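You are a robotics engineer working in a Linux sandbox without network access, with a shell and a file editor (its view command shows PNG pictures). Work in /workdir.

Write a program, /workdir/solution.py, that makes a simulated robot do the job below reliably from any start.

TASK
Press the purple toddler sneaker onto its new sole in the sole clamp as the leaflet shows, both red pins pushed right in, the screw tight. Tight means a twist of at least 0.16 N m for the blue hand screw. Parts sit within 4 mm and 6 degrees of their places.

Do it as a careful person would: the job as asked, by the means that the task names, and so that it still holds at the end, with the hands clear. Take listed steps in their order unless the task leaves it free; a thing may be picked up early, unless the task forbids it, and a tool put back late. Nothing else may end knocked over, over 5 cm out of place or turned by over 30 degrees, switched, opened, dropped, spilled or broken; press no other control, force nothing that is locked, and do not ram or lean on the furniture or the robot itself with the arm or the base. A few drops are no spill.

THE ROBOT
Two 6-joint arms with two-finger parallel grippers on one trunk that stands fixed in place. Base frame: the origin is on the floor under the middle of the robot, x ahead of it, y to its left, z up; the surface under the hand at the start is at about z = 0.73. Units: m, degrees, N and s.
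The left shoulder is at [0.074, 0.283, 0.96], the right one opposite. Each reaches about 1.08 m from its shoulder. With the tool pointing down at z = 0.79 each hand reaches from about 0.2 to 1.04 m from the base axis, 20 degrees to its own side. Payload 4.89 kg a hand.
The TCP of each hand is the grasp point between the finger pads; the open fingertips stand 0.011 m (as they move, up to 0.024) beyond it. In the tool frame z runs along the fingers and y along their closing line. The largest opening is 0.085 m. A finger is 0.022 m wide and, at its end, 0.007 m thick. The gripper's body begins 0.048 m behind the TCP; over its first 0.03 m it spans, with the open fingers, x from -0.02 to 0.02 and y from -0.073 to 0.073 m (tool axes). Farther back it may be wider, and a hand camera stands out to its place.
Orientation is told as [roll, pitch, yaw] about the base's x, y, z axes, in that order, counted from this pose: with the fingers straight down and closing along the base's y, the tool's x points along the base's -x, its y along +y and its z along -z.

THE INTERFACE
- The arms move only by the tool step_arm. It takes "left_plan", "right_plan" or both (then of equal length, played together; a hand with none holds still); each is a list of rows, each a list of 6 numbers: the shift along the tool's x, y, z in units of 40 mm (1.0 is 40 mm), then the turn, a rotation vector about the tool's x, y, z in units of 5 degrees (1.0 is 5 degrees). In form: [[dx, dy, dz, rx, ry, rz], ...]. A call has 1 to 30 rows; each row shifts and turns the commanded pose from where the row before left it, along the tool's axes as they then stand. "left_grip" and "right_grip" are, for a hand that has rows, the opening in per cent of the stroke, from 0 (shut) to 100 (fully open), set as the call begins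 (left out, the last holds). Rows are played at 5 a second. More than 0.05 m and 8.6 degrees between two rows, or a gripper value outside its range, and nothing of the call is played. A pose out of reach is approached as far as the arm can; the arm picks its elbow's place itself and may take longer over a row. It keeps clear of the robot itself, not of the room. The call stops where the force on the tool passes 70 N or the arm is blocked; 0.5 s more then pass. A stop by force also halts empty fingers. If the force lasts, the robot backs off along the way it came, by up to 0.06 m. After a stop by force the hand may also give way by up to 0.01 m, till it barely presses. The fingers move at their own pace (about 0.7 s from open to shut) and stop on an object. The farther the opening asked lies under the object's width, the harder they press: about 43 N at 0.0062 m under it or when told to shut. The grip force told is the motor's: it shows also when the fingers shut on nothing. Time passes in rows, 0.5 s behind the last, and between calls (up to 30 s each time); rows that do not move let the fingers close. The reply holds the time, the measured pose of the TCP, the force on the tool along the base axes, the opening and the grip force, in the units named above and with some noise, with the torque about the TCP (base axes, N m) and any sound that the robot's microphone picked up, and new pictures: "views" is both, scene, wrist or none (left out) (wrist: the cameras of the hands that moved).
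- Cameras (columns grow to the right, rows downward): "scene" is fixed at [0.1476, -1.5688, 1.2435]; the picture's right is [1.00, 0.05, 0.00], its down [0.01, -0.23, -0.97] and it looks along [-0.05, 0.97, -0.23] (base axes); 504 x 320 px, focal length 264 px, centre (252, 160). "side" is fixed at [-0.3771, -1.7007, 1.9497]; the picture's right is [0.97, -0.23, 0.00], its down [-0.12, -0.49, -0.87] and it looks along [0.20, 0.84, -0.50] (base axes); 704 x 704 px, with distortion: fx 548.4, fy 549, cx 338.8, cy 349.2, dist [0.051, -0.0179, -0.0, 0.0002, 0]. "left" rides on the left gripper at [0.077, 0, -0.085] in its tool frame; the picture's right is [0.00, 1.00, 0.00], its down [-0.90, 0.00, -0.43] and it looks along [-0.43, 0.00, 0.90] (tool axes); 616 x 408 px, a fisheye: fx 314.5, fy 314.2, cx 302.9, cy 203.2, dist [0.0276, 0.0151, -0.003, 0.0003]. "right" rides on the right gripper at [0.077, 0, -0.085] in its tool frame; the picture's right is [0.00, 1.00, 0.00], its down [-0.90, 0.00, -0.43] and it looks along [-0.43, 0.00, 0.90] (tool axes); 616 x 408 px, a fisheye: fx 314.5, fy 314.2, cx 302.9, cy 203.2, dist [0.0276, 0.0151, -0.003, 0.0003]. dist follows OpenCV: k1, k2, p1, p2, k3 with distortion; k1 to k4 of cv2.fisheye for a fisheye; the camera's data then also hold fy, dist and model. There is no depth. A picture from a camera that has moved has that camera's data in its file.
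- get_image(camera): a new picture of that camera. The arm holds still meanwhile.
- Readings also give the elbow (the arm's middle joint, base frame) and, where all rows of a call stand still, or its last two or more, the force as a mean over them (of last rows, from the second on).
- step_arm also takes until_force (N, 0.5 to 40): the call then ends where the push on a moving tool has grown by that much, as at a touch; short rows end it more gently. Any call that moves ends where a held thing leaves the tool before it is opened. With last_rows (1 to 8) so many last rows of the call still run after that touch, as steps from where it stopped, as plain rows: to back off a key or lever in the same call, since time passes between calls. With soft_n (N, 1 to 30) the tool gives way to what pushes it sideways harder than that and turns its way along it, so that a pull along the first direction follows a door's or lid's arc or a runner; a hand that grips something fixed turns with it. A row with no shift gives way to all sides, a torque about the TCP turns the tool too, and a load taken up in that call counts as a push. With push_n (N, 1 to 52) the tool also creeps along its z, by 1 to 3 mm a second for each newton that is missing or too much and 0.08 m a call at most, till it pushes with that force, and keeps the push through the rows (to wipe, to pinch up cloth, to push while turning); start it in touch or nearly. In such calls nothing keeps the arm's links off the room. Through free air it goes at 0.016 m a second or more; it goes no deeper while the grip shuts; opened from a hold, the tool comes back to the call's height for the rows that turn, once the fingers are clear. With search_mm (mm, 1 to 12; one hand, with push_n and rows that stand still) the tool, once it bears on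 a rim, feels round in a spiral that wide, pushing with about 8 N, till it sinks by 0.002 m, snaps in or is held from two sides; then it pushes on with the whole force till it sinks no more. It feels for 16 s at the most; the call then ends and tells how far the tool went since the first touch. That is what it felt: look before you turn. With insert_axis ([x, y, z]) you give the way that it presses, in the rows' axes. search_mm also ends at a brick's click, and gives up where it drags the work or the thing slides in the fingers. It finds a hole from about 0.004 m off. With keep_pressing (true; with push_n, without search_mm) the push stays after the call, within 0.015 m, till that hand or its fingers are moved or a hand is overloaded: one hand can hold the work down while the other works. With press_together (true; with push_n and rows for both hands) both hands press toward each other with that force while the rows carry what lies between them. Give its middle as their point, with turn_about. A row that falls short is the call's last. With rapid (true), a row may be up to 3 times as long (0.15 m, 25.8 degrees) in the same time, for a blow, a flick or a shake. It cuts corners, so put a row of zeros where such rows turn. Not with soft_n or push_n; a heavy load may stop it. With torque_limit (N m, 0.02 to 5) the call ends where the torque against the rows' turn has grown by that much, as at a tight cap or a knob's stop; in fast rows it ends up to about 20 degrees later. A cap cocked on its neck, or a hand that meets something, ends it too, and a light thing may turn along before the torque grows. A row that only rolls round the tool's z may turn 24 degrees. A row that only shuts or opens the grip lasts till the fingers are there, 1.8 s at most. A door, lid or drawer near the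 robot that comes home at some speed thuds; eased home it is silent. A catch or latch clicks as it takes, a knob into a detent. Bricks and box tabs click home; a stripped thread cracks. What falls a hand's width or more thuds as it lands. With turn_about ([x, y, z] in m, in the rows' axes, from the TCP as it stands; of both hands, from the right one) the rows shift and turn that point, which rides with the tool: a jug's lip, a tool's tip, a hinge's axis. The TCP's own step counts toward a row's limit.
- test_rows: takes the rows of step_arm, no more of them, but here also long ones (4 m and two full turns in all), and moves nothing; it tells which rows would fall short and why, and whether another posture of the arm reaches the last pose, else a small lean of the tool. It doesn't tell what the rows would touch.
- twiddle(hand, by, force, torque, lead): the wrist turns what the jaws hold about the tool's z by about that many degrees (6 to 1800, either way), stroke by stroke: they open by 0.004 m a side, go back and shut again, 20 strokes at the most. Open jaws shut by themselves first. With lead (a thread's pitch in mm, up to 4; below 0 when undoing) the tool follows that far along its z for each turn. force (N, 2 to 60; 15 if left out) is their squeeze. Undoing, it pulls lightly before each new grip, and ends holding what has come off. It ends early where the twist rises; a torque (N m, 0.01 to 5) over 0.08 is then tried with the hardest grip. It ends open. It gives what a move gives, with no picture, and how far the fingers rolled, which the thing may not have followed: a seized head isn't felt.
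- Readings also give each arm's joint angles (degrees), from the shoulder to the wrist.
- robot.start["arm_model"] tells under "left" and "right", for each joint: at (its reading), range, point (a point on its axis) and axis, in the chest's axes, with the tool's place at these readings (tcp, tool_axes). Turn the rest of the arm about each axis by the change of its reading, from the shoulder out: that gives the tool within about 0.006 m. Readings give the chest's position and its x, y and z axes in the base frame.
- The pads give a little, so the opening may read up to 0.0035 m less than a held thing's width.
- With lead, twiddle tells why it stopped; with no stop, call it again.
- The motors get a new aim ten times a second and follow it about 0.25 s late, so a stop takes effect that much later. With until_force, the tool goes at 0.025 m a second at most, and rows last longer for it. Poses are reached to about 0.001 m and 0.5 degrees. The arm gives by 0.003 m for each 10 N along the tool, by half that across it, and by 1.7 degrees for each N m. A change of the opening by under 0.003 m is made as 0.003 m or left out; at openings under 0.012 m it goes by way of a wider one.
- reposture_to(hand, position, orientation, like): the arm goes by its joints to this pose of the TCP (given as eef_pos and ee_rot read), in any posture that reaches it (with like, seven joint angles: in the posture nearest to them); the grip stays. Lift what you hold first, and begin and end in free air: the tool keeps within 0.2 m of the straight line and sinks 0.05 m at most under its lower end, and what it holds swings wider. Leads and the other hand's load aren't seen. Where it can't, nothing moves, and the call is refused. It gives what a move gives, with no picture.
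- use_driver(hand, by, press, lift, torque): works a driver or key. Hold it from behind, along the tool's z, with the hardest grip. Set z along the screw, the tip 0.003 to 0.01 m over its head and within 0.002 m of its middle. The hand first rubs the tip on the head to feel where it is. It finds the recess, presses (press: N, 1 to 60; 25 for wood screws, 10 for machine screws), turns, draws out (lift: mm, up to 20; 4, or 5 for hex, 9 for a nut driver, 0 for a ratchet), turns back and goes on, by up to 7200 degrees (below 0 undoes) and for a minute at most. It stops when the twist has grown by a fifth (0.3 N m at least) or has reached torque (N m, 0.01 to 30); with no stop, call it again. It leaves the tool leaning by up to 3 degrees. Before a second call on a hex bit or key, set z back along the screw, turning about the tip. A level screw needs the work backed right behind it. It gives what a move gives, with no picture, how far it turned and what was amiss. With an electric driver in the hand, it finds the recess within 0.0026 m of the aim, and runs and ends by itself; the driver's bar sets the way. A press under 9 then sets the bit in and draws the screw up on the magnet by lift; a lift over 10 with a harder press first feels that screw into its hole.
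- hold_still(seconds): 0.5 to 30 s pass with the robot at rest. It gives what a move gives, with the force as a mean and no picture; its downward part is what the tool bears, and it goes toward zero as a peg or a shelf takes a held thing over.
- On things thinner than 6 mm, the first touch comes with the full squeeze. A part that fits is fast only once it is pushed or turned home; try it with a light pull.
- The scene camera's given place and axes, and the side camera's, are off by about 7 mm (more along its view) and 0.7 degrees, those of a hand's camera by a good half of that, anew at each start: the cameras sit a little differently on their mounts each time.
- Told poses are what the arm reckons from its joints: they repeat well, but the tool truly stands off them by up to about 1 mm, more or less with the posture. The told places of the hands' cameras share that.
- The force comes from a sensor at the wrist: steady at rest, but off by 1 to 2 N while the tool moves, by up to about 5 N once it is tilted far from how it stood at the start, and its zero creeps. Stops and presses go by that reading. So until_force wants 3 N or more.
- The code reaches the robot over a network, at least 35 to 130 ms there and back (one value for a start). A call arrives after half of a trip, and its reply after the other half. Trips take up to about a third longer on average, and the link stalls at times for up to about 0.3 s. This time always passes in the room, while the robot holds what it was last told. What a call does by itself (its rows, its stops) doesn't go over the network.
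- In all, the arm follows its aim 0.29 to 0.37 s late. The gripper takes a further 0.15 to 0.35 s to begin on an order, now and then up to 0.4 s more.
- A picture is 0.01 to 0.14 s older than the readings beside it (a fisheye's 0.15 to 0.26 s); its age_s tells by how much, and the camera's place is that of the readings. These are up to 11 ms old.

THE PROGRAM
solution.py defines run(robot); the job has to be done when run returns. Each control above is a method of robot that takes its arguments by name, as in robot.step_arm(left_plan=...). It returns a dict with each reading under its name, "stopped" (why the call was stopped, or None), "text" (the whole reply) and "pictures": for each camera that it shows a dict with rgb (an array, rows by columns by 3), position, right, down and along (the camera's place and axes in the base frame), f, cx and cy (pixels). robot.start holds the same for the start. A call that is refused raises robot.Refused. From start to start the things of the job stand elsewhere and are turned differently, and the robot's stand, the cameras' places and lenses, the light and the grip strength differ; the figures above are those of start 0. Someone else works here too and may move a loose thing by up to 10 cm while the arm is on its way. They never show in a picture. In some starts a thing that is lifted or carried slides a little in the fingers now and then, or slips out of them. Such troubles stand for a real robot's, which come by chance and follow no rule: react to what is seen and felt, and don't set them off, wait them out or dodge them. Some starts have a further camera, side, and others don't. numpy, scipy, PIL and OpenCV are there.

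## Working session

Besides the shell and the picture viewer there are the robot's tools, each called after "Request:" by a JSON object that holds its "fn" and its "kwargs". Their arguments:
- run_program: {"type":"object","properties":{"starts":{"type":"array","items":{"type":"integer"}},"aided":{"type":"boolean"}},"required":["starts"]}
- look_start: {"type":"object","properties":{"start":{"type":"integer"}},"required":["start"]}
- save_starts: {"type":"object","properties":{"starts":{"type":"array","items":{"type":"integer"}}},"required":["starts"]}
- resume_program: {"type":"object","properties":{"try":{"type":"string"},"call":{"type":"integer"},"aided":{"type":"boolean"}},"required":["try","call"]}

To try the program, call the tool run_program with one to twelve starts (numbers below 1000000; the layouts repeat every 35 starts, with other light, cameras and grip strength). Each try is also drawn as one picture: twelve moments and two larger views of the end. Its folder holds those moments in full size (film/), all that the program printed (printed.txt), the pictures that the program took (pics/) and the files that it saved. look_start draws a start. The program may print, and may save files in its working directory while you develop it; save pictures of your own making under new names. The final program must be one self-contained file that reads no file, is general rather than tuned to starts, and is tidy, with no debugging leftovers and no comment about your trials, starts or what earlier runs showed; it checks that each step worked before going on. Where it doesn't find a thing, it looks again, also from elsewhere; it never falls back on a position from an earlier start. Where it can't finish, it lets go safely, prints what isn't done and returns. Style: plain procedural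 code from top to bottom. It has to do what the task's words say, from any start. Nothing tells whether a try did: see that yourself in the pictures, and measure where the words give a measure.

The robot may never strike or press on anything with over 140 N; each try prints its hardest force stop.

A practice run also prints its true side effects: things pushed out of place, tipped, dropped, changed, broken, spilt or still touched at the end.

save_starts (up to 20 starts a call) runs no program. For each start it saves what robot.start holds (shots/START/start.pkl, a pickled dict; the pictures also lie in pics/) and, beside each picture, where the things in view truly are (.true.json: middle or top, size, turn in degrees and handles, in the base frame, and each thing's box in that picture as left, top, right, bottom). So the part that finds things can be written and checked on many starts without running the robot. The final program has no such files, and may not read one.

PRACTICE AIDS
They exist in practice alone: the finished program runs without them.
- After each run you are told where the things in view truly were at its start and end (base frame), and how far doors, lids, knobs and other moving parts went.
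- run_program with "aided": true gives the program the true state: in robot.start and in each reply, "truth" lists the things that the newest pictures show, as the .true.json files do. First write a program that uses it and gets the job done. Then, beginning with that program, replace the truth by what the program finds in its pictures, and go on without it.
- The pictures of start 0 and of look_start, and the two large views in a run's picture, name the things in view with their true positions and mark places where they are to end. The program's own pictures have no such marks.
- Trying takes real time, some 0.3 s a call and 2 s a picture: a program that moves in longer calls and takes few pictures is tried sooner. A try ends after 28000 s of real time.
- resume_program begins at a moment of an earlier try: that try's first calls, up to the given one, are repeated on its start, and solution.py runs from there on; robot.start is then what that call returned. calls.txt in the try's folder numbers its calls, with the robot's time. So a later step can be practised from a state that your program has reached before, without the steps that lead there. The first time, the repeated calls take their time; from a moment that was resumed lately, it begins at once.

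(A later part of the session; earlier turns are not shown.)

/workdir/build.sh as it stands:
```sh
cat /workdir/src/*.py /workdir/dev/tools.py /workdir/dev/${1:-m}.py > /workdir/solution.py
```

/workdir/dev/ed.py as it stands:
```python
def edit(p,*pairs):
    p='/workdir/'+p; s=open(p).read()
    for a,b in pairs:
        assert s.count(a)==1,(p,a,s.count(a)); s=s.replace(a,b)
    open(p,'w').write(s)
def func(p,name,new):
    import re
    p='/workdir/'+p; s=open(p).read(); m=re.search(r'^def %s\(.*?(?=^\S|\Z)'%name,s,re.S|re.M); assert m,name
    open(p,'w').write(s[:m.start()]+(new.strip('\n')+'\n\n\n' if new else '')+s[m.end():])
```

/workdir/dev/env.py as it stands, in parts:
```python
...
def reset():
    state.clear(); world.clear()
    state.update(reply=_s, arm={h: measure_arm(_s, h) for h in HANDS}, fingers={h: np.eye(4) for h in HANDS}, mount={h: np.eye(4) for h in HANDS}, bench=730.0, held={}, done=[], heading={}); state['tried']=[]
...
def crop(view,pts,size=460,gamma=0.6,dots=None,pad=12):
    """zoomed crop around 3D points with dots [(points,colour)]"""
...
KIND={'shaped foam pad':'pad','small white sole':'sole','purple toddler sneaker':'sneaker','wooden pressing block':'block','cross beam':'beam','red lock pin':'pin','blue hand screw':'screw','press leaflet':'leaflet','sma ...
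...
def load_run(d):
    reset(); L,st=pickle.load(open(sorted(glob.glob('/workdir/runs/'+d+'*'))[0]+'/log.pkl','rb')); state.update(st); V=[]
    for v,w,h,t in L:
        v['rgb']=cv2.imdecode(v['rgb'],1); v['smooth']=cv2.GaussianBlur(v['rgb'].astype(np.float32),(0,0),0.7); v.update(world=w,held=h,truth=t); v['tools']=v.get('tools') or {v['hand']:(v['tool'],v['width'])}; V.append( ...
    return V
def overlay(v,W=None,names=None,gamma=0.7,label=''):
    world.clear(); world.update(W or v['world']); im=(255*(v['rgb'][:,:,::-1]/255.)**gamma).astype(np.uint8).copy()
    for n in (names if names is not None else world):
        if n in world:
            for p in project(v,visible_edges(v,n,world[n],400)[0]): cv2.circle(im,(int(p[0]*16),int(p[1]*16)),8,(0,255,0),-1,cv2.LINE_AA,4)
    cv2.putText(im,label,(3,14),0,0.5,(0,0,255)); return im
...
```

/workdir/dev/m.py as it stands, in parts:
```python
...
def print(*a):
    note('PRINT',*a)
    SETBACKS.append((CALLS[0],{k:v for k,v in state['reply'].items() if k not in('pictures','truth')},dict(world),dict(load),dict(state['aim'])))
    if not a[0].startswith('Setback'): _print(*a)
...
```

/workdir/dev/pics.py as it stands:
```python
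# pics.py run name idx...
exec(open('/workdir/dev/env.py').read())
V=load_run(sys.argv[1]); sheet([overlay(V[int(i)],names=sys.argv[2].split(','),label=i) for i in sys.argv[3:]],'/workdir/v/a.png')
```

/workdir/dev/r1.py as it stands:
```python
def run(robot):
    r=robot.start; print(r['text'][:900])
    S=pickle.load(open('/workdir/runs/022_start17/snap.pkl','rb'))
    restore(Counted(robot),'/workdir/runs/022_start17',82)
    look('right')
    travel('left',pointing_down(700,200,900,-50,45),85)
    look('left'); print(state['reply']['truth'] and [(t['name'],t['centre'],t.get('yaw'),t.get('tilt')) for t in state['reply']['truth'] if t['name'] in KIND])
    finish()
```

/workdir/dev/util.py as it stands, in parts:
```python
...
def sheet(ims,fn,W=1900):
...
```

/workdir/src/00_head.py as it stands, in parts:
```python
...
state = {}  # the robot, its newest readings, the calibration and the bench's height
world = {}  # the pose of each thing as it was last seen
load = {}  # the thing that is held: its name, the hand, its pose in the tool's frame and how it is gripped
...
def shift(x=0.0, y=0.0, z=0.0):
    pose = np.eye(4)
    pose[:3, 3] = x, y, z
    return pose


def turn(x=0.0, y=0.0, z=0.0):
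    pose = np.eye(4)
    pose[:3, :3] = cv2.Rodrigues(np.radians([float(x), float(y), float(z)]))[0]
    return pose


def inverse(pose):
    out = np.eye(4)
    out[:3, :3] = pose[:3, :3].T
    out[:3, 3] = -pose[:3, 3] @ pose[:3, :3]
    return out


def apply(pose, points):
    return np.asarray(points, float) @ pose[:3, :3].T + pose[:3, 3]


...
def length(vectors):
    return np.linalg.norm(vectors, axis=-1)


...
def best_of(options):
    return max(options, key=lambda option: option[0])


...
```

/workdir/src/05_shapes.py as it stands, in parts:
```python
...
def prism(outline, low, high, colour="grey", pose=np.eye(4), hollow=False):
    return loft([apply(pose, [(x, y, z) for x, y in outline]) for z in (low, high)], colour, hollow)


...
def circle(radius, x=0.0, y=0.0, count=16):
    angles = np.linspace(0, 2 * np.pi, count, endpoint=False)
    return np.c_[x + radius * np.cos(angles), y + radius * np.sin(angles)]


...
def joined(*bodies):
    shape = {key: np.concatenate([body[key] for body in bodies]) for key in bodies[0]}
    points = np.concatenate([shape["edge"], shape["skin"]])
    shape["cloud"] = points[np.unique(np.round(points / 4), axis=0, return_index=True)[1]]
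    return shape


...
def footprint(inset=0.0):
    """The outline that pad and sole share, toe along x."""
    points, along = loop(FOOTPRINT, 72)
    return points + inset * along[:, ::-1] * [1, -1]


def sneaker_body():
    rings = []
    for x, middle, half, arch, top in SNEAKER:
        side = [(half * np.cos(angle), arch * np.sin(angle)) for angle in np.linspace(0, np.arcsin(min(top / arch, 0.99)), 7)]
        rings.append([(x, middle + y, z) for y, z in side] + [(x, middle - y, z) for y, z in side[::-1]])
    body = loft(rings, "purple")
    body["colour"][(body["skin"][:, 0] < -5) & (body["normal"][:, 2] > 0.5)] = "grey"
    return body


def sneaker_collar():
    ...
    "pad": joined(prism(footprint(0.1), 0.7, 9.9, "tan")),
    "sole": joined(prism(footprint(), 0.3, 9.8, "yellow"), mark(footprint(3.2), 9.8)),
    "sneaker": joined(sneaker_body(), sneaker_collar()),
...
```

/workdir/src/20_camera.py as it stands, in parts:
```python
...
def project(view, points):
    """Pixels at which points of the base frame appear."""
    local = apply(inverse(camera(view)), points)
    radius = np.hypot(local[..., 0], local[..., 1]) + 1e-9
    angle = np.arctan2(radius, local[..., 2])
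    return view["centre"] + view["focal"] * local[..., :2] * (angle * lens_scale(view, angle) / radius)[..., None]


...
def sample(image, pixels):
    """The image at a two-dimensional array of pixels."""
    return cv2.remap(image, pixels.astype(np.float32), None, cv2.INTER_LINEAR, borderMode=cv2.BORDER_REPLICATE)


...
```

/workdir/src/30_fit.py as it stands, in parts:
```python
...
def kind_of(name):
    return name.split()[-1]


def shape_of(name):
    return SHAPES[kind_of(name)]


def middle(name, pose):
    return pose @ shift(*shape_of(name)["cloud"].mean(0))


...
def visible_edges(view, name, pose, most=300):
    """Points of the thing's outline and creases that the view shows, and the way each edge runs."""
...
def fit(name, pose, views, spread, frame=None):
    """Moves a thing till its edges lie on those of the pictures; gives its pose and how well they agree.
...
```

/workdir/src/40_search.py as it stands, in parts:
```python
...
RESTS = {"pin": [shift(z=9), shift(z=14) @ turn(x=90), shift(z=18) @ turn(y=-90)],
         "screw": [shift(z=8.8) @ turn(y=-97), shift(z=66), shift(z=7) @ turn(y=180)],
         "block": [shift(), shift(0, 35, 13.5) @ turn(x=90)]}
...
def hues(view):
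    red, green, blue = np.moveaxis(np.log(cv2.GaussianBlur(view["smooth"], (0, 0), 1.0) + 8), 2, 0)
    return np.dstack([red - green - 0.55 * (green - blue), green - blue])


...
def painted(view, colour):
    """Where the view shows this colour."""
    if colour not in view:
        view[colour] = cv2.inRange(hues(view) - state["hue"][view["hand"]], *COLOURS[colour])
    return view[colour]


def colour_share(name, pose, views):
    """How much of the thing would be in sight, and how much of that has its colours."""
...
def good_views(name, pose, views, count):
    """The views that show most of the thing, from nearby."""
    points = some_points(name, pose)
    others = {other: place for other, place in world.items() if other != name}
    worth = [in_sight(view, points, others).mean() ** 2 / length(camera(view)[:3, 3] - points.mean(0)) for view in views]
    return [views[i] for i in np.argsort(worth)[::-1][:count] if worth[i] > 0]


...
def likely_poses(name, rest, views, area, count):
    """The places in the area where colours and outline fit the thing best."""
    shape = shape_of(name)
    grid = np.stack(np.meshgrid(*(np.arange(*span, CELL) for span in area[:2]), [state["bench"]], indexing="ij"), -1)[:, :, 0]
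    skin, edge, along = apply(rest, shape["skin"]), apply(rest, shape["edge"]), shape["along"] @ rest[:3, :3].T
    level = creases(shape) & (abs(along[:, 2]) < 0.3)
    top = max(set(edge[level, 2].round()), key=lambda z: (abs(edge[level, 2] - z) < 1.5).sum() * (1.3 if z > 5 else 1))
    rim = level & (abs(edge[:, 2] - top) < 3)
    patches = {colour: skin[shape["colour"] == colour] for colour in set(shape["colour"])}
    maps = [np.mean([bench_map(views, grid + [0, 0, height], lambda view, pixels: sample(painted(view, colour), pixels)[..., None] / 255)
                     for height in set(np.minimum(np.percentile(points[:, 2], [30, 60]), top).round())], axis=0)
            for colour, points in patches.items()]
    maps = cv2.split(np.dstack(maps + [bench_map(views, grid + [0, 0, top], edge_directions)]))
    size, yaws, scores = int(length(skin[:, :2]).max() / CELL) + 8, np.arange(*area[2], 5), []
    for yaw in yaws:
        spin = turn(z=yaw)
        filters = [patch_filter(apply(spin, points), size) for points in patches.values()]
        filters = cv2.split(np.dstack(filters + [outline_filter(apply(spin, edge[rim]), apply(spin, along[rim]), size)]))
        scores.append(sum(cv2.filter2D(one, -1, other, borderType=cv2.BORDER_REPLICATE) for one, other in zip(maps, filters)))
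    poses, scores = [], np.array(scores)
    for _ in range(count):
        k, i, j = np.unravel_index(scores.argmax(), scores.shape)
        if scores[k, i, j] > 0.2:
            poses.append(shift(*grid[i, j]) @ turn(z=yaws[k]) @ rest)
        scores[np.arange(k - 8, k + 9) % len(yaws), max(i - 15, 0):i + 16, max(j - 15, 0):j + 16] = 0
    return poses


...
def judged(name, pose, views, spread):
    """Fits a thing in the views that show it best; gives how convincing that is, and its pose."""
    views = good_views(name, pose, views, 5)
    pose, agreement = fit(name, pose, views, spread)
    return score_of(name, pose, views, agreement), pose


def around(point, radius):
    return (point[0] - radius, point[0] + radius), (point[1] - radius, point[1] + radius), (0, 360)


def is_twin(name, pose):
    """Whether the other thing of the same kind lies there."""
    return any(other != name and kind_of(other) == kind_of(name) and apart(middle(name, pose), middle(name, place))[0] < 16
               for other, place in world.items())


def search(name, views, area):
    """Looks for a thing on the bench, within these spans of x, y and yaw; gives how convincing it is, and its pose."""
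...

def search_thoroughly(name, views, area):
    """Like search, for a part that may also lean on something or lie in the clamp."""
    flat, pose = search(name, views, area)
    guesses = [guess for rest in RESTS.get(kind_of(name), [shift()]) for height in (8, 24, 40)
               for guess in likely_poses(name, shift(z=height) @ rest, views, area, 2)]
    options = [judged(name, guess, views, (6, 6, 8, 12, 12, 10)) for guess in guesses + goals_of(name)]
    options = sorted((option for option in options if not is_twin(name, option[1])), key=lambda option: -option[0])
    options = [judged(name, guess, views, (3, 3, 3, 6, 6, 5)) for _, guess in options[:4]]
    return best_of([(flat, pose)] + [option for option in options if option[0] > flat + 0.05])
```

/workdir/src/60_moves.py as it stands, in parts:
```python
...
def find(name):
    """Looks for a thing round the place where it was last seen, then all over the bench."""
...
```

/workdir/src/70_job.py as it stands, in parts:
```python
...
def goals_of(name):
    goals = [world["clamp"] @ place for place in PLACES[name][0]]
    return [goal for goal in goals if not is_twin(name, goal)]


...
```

View /workdir/v/a.png

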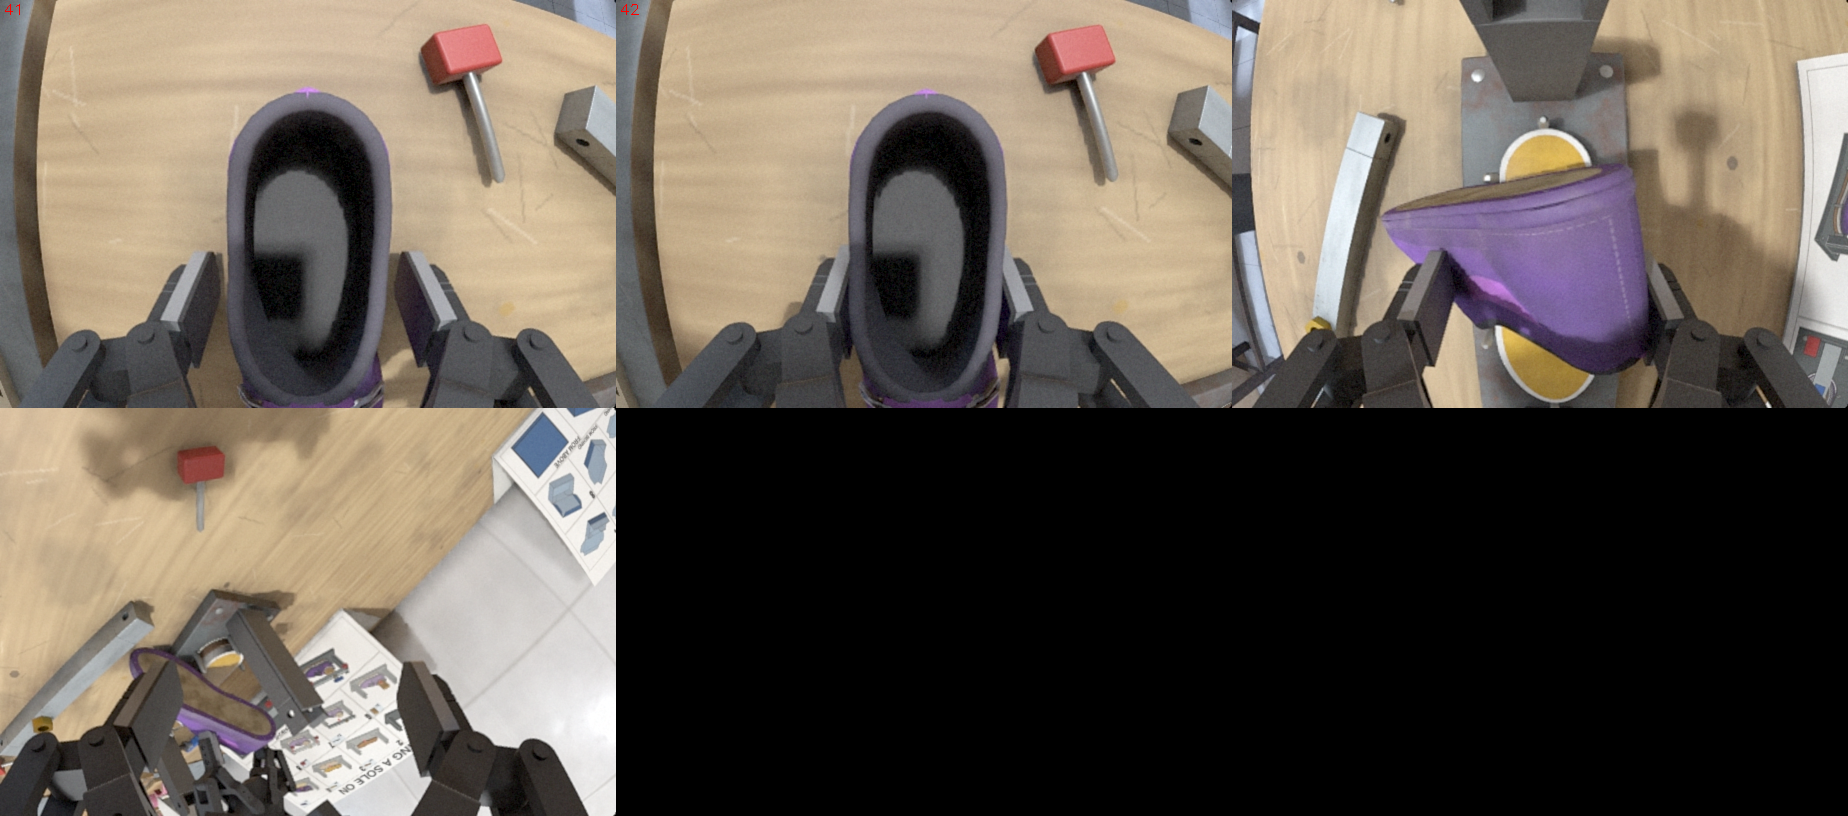

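```bash
cd /workdir && sh build.sh m && cat > /tmp/a.py <<'E'
exec(open('/workdir/dev/env.py').read())
ims=[]
for run,i,name in (('021_start24',46,'sole'),('021_start14',34,'sole'),('021_start16',132,'sole'),('021_start8',17,'pad'),('021_start11',56,'sneaker'),('022_start17',43,'sneaker')):
    V=load_run(run)
    for v in V[i:i+3]:
        t=[t for t in v['truth'] if KIND.get(t['name'])==name]
        if t:
            c=1000*np.array(t[0]['centre']); im=crop(v,c+np.c_[circle(95),np.zeros(16)],300,gamma=0.8,pad=0)
            if im is not None: cv2.putText(im,run[-7:],(3,14),0,0.5,(0,0,255)); ims.append(im)
    print(t)
sheet(ims,'/workdir/v/a.png',1820)
E
python /tmp/a.py
```

```text
[{'name': 'small white sole', 'centre': [0.78, 0.024, 0.754], 'size': [0.178, 0.067, 0.01], 'yaw': -67.0, 'tilt': 137, 'foot_top_z': [0.723, 0.786]}]
[{'name': 'small white sole', 'centre': [0.8, -0.001, 0.762], 'size': [0.178, 0.067, 0.01], 'yaw': -111.0, 'tilt': 157, 'foot_top_z': [0.724, 0.8]}]
[{'name': 'small white sole', 'centre': [0.725, 0.01, 0.762], 'size': [0.178, 0.067, 0.01], 'yaw': -13.0, 'tilt': 156, 'foot_top_z': [0.723, 0.801]}]
[{'name': 'shaped foam pad', 'centre': [0.705, -0.046, 0.762], 'size': [0.178, 0.067, 0.01], 'yaw': -31.0, 'tilt': 161, 'foot_top_z': [0.727, 0.798]}]
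[{'name': 'purple toddler sneaker', 'centre': [0.798, -0.028, 0.768], 'size': [0.176, 0.064, 0.057], 'yaw': -85.0, 'tilt': 66, 'foot_top_z': [0.721, 0.815]}]
[{'name': 'purple toddler sneaker', 'centre': [0.619, 0.033, 0.756], 'size': [0.176, 0.064, 0.057], 'yaw': -115.0, 'tilt': 170, 'foot_top_z': [0.715, 0.798]}]
```

View /workdir/v/a.png

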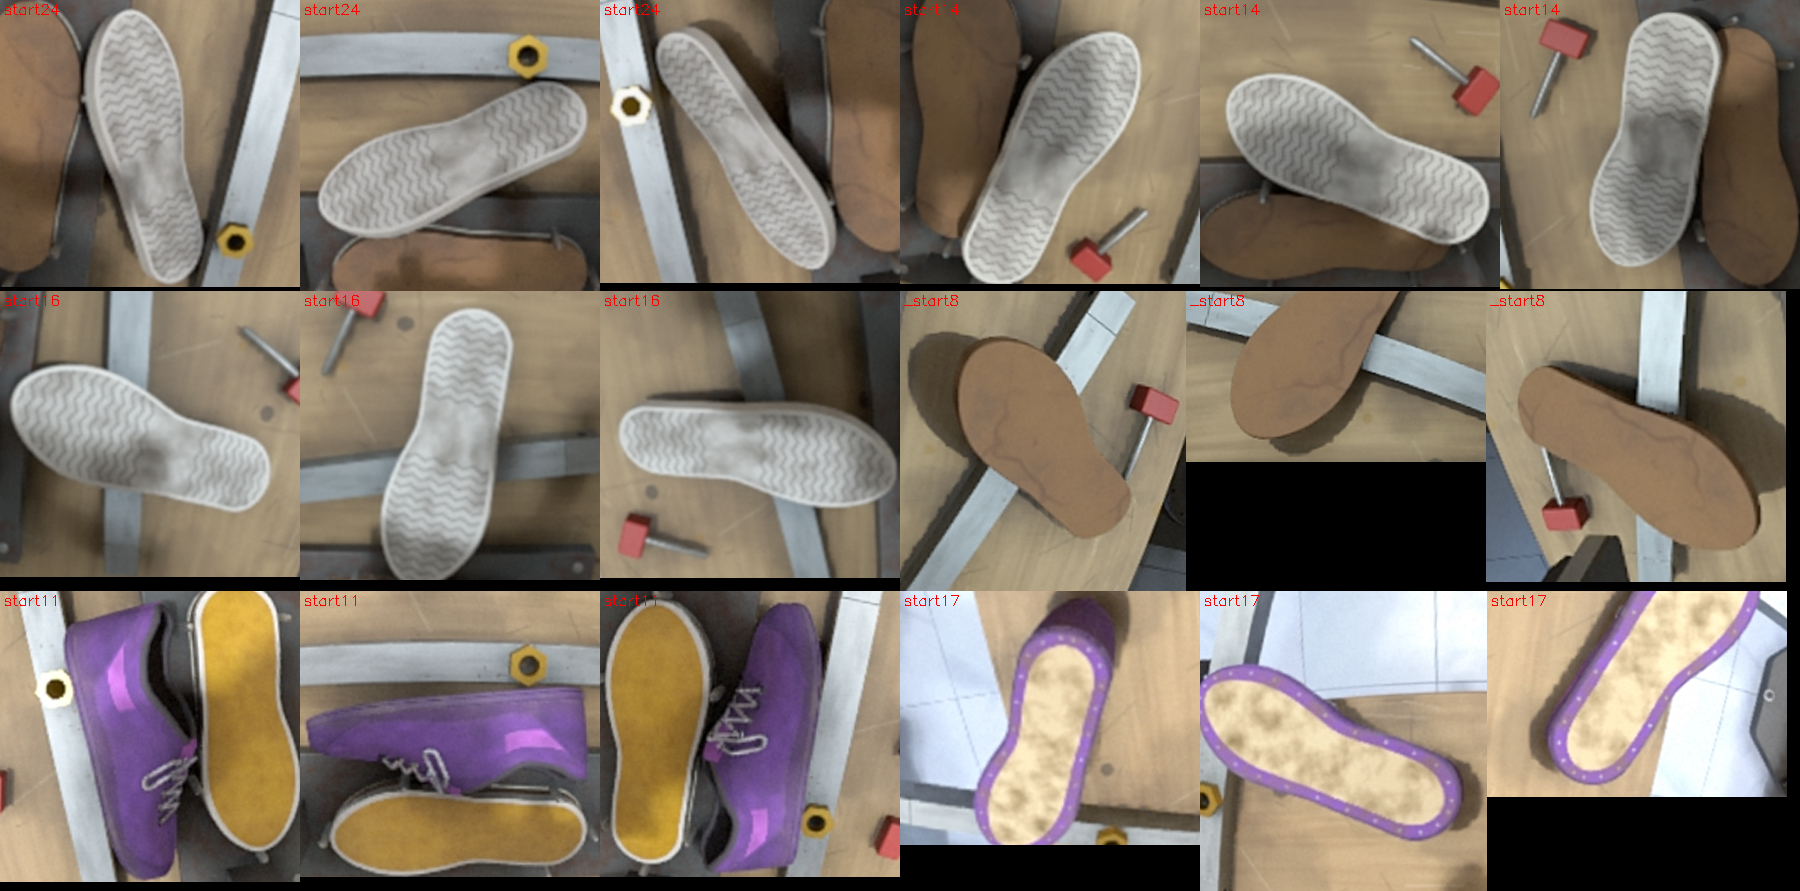

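```bash
cd /workdir && cp -r src src_v1 && cat > dev/finds.py <<'E'
# collects every first find() after a setback into a compact data set
exec(open('/workdir/dev/env.py').read())
import re
os.makedirs('/workdir/finds',exist_ok=True)
for d in sorted(glob.glob('/workdir/runs/0*')):
    run=os.path.basename(d)
    if run[:3]<sys.argv[1] or not os.path.exists(d+'/notes.txt'): continue
    L=open(d+'/notes.txt').read().split('\n'); V=None; seen=[]
    for a,b in zip(L,L[1:]):
        m=re.match(r'\[c\d+ v(\d+)\] find ((?:first |second )?\w+) ([\d.]+)',b)
        if not m: continue
        k=int(re.match(r'\[c\d+ v(\d+)\]',a).group(1))+1; name=m.group(2)
        V=V or load_run(run+'/'); vs=V[k:min(k+3,int(m.group(1))+1)]
        t=list({tuple(t['centre']):t for v in vs for t in v['truth'] or [] if KIND.get(t['name'])==kind_of(name)}.values())
        key=(name,[tuple(np.round(x['centre'],2)) for x in t])
        if not t or key in seen or name not in V[k-1]['world']: continue
        seen.append(key)
        T=vs[0]['tools'][vs[0]['hand']][0]; last=T[:3,3]+T[:3,2]*(state['bench']-T[2,3])/T[2,2]
        out=[{**{q:x for q,x in v.items() if q!='smooth'},'rgb':cv2.imencode('.png',v['rgb'])[1]} for v in vs]
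        pickle.dump((name,out,t,last,{q:state[q] for q in('mount','bench','hue')}),open('/workdir/finds/%s_%03d.pkl'%(run,k),'wb'))
        print(run,k,name,m.group(3),[(x['centre'],x['tilt']) for x in t])
E
python dev/finds.py 019
```

```text
Traceback (most recent call last):
  File "/workdir/dev/finds.py", line 13, in <module>
    V=V or load_run(run+'/'); vs=V[k:min(k+3,int(m.group(1))+1)]
           ~~~~~~~~^^^^^^^^^
  File "<string>", line 76, in load_run
NotADirectoryError: [Errno 20] Not a directory: '/workdir/runs/019_start2/calls.txt/log.pkl'
```

```bash
cd /workdir && sed -i "s#load_run(run+'/')#load_run(run)#" dev/finds.py && python dev/finds.py 019
```

```text
019_start2 35 sneaker 0.44 [([0.827, -0.247, 0.758], 0)]
020_start0 22 pad 0.54 [([0.86, -0.019, 0.751], 0)]
020_start0 77 second pin 0.47 [([0.755, 0.045, 0.739], 0), ([0.856, -0.14, 0.865], 0)]
020_start0 81 second pin 0.52 [([0.765, 0.121, 0.739], 0), ([0.856, -0.14, 0.865], 0)]
020_start19 26 sole 0.50 [([0.79, 0.228, 0.735], 0)]
020_start2 46 block 0.37 [([0.951, -0.136, 0.765], 0)]
020_start2 51 block 0.39 [([0.957, -0.198, 0.743], 90)]
020_start23 36 sneaker 0.46 [([0.788, -0.219, 0.758], 0)]
020_start23 81 second pin 0.49 [([0.856, -0.14, 0.865], 1), ([0.731, -0.345, 0.739], 0)]
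020_start24 16 pad 0.47 [([0.789, 0.392, 0.735], 0)]
020_start24 31 sole 0.50 [([0.79, 0.28, 0.735], 0)]
020_start24 55 block 0.43 [([0.694, -0.28, 0.765], 0)]
020_start29 26 sole 0.59 [([0.82, 0.005, 0.772], 13)]
020_start29 51 block 0.47 [([0.79, -0.221, 0.765], 0)]
020_start29 65 beam 0.61 [([0.773, -0.056, 0.745], 0)]
020_start33 16 pad 0.45 [([0.89, 0.33, 0.735], 0)]
020_start6 60 beam 0.52 [([0.698, 0.004, 0.745], 0)]
021_start11 15 pad 0.34 [([0.824, 0.294, 0.735], 0)]
021_start11 21 pad 0.58 [([0.861, -0.02, 0.751], 0)]
021_start11 27 sole 0.40 [([0.836, -0.016, 0.776], 26)]
021_start11 39 sole 0.55 [([0.856, -0.022, 0.771], 16)]
021_start11 56 sneaker 0.15 [([0.798, -0.028, 0.768], 66)]
021_start14 17 pad 0.40 [([0.875, 0.348, 0.735], 0)]
021_start14 34 sole 0.10 [([0.8, -0.001, 0.762], 157)]
021_start16 17 pad 0.34 [([0.707, 0.041, 0.757], 34)]
021_start16 35 pad 0.46 [([0.705, 0.043, 0.755], 32)]
021_start16 76 pad 0.47 [([0.704, 0.042, 0.754], 32)]
021_start16 115 pad 0.48 [([0.699, 0.046, 0.749], 18)]
021_start16 132 sole 0.09 [([0.725, 0.01, 0.762], 156)]
021_start24 17 pad 0.45 [([0.765, 0.262, 0.735], 0)]
021_start24 23 pad 0.40 [([0.754, 0.329, 0.735], 0)]
021_start24 40 sole 0.51 [([0.79, 0.28, 0.735], 0)]
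021_start24 46 sole 0.08 [([0.78, 0.024, 0.754], 137)]
021_start6 17 pad 0.37 [([0.773, 0.006, 0.746], 7)]
021_start6 34 sole 0.39 [([0.76, 0.063, 0.75], 15)]
021_start6 51 sneaker 0.52 [([0.732, -0.184, 0.773], 10)]
021_start6 68 block 0.37 [([0.702, -0.332, 0.743], 90)]
021_start6 74 block 0.60 [([0.677, -0.444, 0.743], 90)]
021_start6 80 block 0.42 [([0.719, -0.323, 0.765], 0)]
021_start6 97 beam 0.53 [([0.742, 0.003, 0.745], 0)]
021_start6 114 first pin 0.47 [([0.783, 0.105, 0.739], 0), ([0.814, -0.171, 0.744], 90)]
021_start8 17 pad 0.38 [([0.705, -0.046, 0.762], 161)]
021_start8 23 pad 0.30 [([0.706, -0.047, 0.762], 161)]
021_start8 49 pad 0.27 [([0.702, -0.06, 0.762], 150)]
022_start17 37 sneaker 0.48 [([0.749, -0.275, 0.758], 0)]
022_start17 43 sneaker 0.08 [([0.619, 0.033, 0.756], 170)]
022_start18 16 pad 0.41 [([0.781, 0.278, 0.735], 0)]
022_start2 39 sneaker 0.46 [([0.702, -0.258, 0.758], 0)]
022_start2 45 sneaker 0.43 [([0.792, 0.01, 0.791], 15)]
022_start2 71 beam 0.49 [([0.793, -0.009, 0.745], 0)]
022_start24 28 sole 0.51 [([0.79, 0.28, 0.735], 0)]
022_start24 43 sneaker 0.45 [([0.826, -0.169, 0.758], 0)]
022_start5 27 sole 0.56 [([0.883, 0.239, 0.735], 0)]
022_start6 15 pad 0.38 [([0.938, 0.39, 0.735], 0)]
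022_start6 98 screw 0.45 [([0.728, -0.026, 0.742], 97)]
```

```bash
cd /workdir && cat > /tmp/e.py <<'E'
exec(open('dev/ed.py').read())
edit('src/05_shapes.py',
('''    body["colour"][(body["skin"][:, 0] < -5) & (body["normal"][:, 2] > 0.5)] = "grey"
    return body
''','''    body["colour"][(body["skin"][:, 0] < -5) & (body["normal"][:, 2] > 0.5)] = "grey"
    body["colour"][body["normal"][:, 2] < -0.9] = "wood"
    return body
'''),
('''def sneaker_body():''','''def sole_body():
    body = prism(footprint(), 0.3, 9.8, "yellow")
    body["colour"][body["normal"][:, 2] < -0.9] = "grey"
    return body


def sneaker_body():'''),
('''joined(prism(footprint(), 0.3, 9.8, "yellow"), mark''','''joined(sole_body(), mark'''))
edit('src/40_search.py',
('''    patches = {colour: skin[shape["colour"] == colour] for colour in set(shape["colour"])}
''','''    upper = shape["normal"] @ rest[2, :3] > -0.5
    patches = {colour: skin[upper & (shape["colour"] == colour)] for colour in set(shape["colour"][upper])}
'''))
func('src/40_search.py','search_thoroughly','''def tumbles(name):
    """The usual rests of a part rolled about its length, on the bench and as if on top of something."""
    rolls = {"sneaker": range(0, 360, 60), "beam": range(0, 360, 90), "pad": (0, 180), "sole": (0, 180)}.get(name, (0,))
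    spins = [rest @ turn(x=roll) for rest in RESTS.get(kind_of(name), [shift()]) for roll in rolls]
    return [shift(z=height - apply(spin, shape_of(name)["cloud"])[:, 2].min()) @ spin for spin in spins for height in (2, 20, 38)]


def search_thoroughly(name, views, area):
    """Like search, for a part that may have fallen: it may lie any side up, lean on something or be in the clamp."""
    flat, pose = search(name, views, area)
    guesses = goals_of(name) + [guess for rest in tumbles(name) for guess in likely_poses(name, rest, views, area, 2)]
    chance, centre, options = np.random.default_rng(0), middle(name, shift()), []
    for jolt in (22, 18, 12, 6, 0):
        options += [judged(name, guess, views, np.array([6, 6, 8, 12, 12, 10]) * (jolt + 8) / 30) for guess in guesses]
        options = sorted((option for option in options if not is_twin(name, option[1])), key=lambda option: -option[0])
        guesses = [guess @ centre @ turn(*jolt * chance.normal(0, (1.3, 0.8, 0.3))) @ turn(x=flip) @ inverse(centre)
                   for _, guess in options[:5] for flip in (0, 0, 180 * (name == "pad"))]
    return best_of([(flat, pose)] + [option for option in options if option[0] > flat + 0.05])
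''')
E
python /tmp/e.py; cat > dev/tfind.py <<'E'
exec(open('/workdir/dev/env.py').read())
ims=[]
for f in sorted(glob.glob('/workdir/finds/*')):
    if sys.argv[2:] and not any(a in f for a in sys.argv[2:]): continue
    name,vs,t,last,st=pickle.load(open(f,'rb'))
    if max(x['tilt'] for x in t)<int(sys.argv[1]): continue
    reset(); state.update(st); world.update(vs[0]['world'])
    for v in vs: v['rgb']=cv2.imdecode(v['rgb'],1); v['smooth']=cv2.GaussianBlur(v['rgb'].astype(np.float32),(0,0),0.7)
    t0=time.time(); score,pose=search_thoroughly(name,vs,around(last,180))
    if pose is None: print(f,'none'); continue
    C=shape_of(name)['cloud']; c=apply(pose,(C.min(0)+C.max(0))/2); x=min(t,key=lambda x:length(1000*np.array(x['centre'])-c))
    print(os.path.basename(f)[:-4],name,'%.2f'%score,'col %.2f'%colour_share(name,pose,vs)[1],(c-1000*np.array(x['centre'])).round(),'tilt',round(np.degrees(np.arccos(np.clip(pose[2,2],-1,1)))),x['tilt'],'%.0fs'%(time.time()-t0),flush=True)
    v=good_views(name,pose,vs,1)[0]; im=crop(v,apply(pose,C),300,dots=[(visible_edges(v,name,pose,500)[0],(0,255,0))],pad=25,gamma=0.8)
    if im is not None: cv2.putText(im,os.path.basename(f)[:-4],(3,14),0,0.5,(0,0,255)); ims.append(im)
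sheet(ims,'/workdir/v/a.png',1820)
E
python dev/tfind.py 5
```

```text
020_start29_026 sole 0.59 col 0.89 [-1. -1.  0.] tilt 14 13 10s
020_start2_051 block 0.39 col 0.92 [-1. -0. -0.] tilt 90 90 8s
021_start11_027 sole 0.54 col 0.86 [-1. -1. -0.] tilt 27 26 10s
021_start11_039 sole 0.55 col 0.88 [-1. -1.  1.] tilt 17 16 10s
021_start11_056 sneaker 0.39 col 0.92 [-0. -1. -1.] tilt 66 66 22s
021_start14_034 sole 0.62 col 0.96 [-1.  0.  0.] tilt 159 157 8s
021_start16_017 pad 0.45 col 0.97 [ 0. -1. -1.] tilt 33 34 9s
021_start16_035 pad 0.46 col 0.97 [ 0. -1. -1.] tilt 32 32 9s
021_start16_076 pad 0.47 col 0.97 [ 0. -1. -1.] tilt 31 32 9s
021_start16_115 pad 0.49 col 0.98 [-0. -1. -0.] tilt 18 18 8s
021_start16_132 sole 0.62 col 0.96 [ 0. -2. -0.] tilt 159 156 8s
021_start24_046 sole 0.58 col 0.88 [-0.  0.  1.] tilt 139 137 8s
021_start6_017 pad 0.37 col 0.60 [-0. -1.  1.] tilt 7 7 9s
021_start6_034 sole 0.39 col 0.67 [ 0. -1. -0.] tilt 15 15 9s
021_start6_051 sneaker 0.52 col 0.89 [-0. -1.  2.] tilt 10 10 22s
021_start6_068 block 0.37 col 0.63 [0. 0. 1.] tilt 90 90 8s
021_start6_074 block 0.60 col 0.91 [-1.  1.  4.] tilt 88 90 7s
021_start6_114 first pin 0.47 col 0.95 [ 1. -0.  1.] tilt 90 90 11s
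021_start8_017 pad 0.60 col 0.97 [ 1. -0. -1.] tilt 161 161 9s
021_start8_023 pad 0.54 col 0.98 [ 1. -1. -0.] tilt 161 161 9s
021_start8_049 pad 0.57 col 0.98 [ 0.  0. -1.] tilt 150 150 9s
022_start17_043 sneaker 0.15 col 0.59 [199. -29.  14.] tilt 46 170 20s
022_start2_045 sneaker 0.44 col 0.81 [-1. -0.  2.] tilt 17 15 20s
022_start6_098 screw 0.45 col 0.91 [-1. -0.  1.] tilt 97 97 12s
```

```bash
cd /workdir && cat > /tmp/a.py <<'E'
exec(open('/workdir/dev/env.py').read())
name,vs,t,last,st=pickle.load(open('finds/022_start17_043.pkl','rb'))
reset(); state.update(st); world.update(vs[0]['world'])
for v in vs: v['rgb']=cv2.imdecode(v['rgb'],1); v['smooth']=cv2.GaussianBlur(v['rgb'].astype(np.float32),(0,0),0.7)
print(last)
o=[judged(name,shift(619,33,756)@turn(z=y)@turn(y=p)@turn(x=180)@shift(z=-28),vs,(4,4,4,6,6,6)) for y in(-115,65) for p in (-10,10)]
print([x[0] for x in o]); s,P=best_of(o); print(fit(name,P,vs,(1,1,1,1,1,1))[1],colour_share(name,P,vs))
ims=[overlay(v,{**v['world'],name:P},[name]) for v in vs]
for v in vs:
    print(np.median(sample(hues(v)-state['hue'][v['hand']],project(v,apply(P,np.c_[footprint(12),np.zeros(72)]))[None])[0],0))
    ims.append(np.dstack([painted(v,c) for c in('purple','wood','grey')]))
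sheet(ims,'v/a.png')
E
python /tmp/a.py
```

```text
[650.86 130.07 729.83]
[np.float64(0.11881719793943396), np.float64(0.12108684441418249), np.float64(0.03677150477719522), np.float64(0.047740840126353615)]
0.6035440740918344 (np.float64(2.462067825371018), np.float64(0.04531385006642764))
[-0.01 -0.1 ]
[-0.03 -0.07]
[-0.04 -0.08]
```

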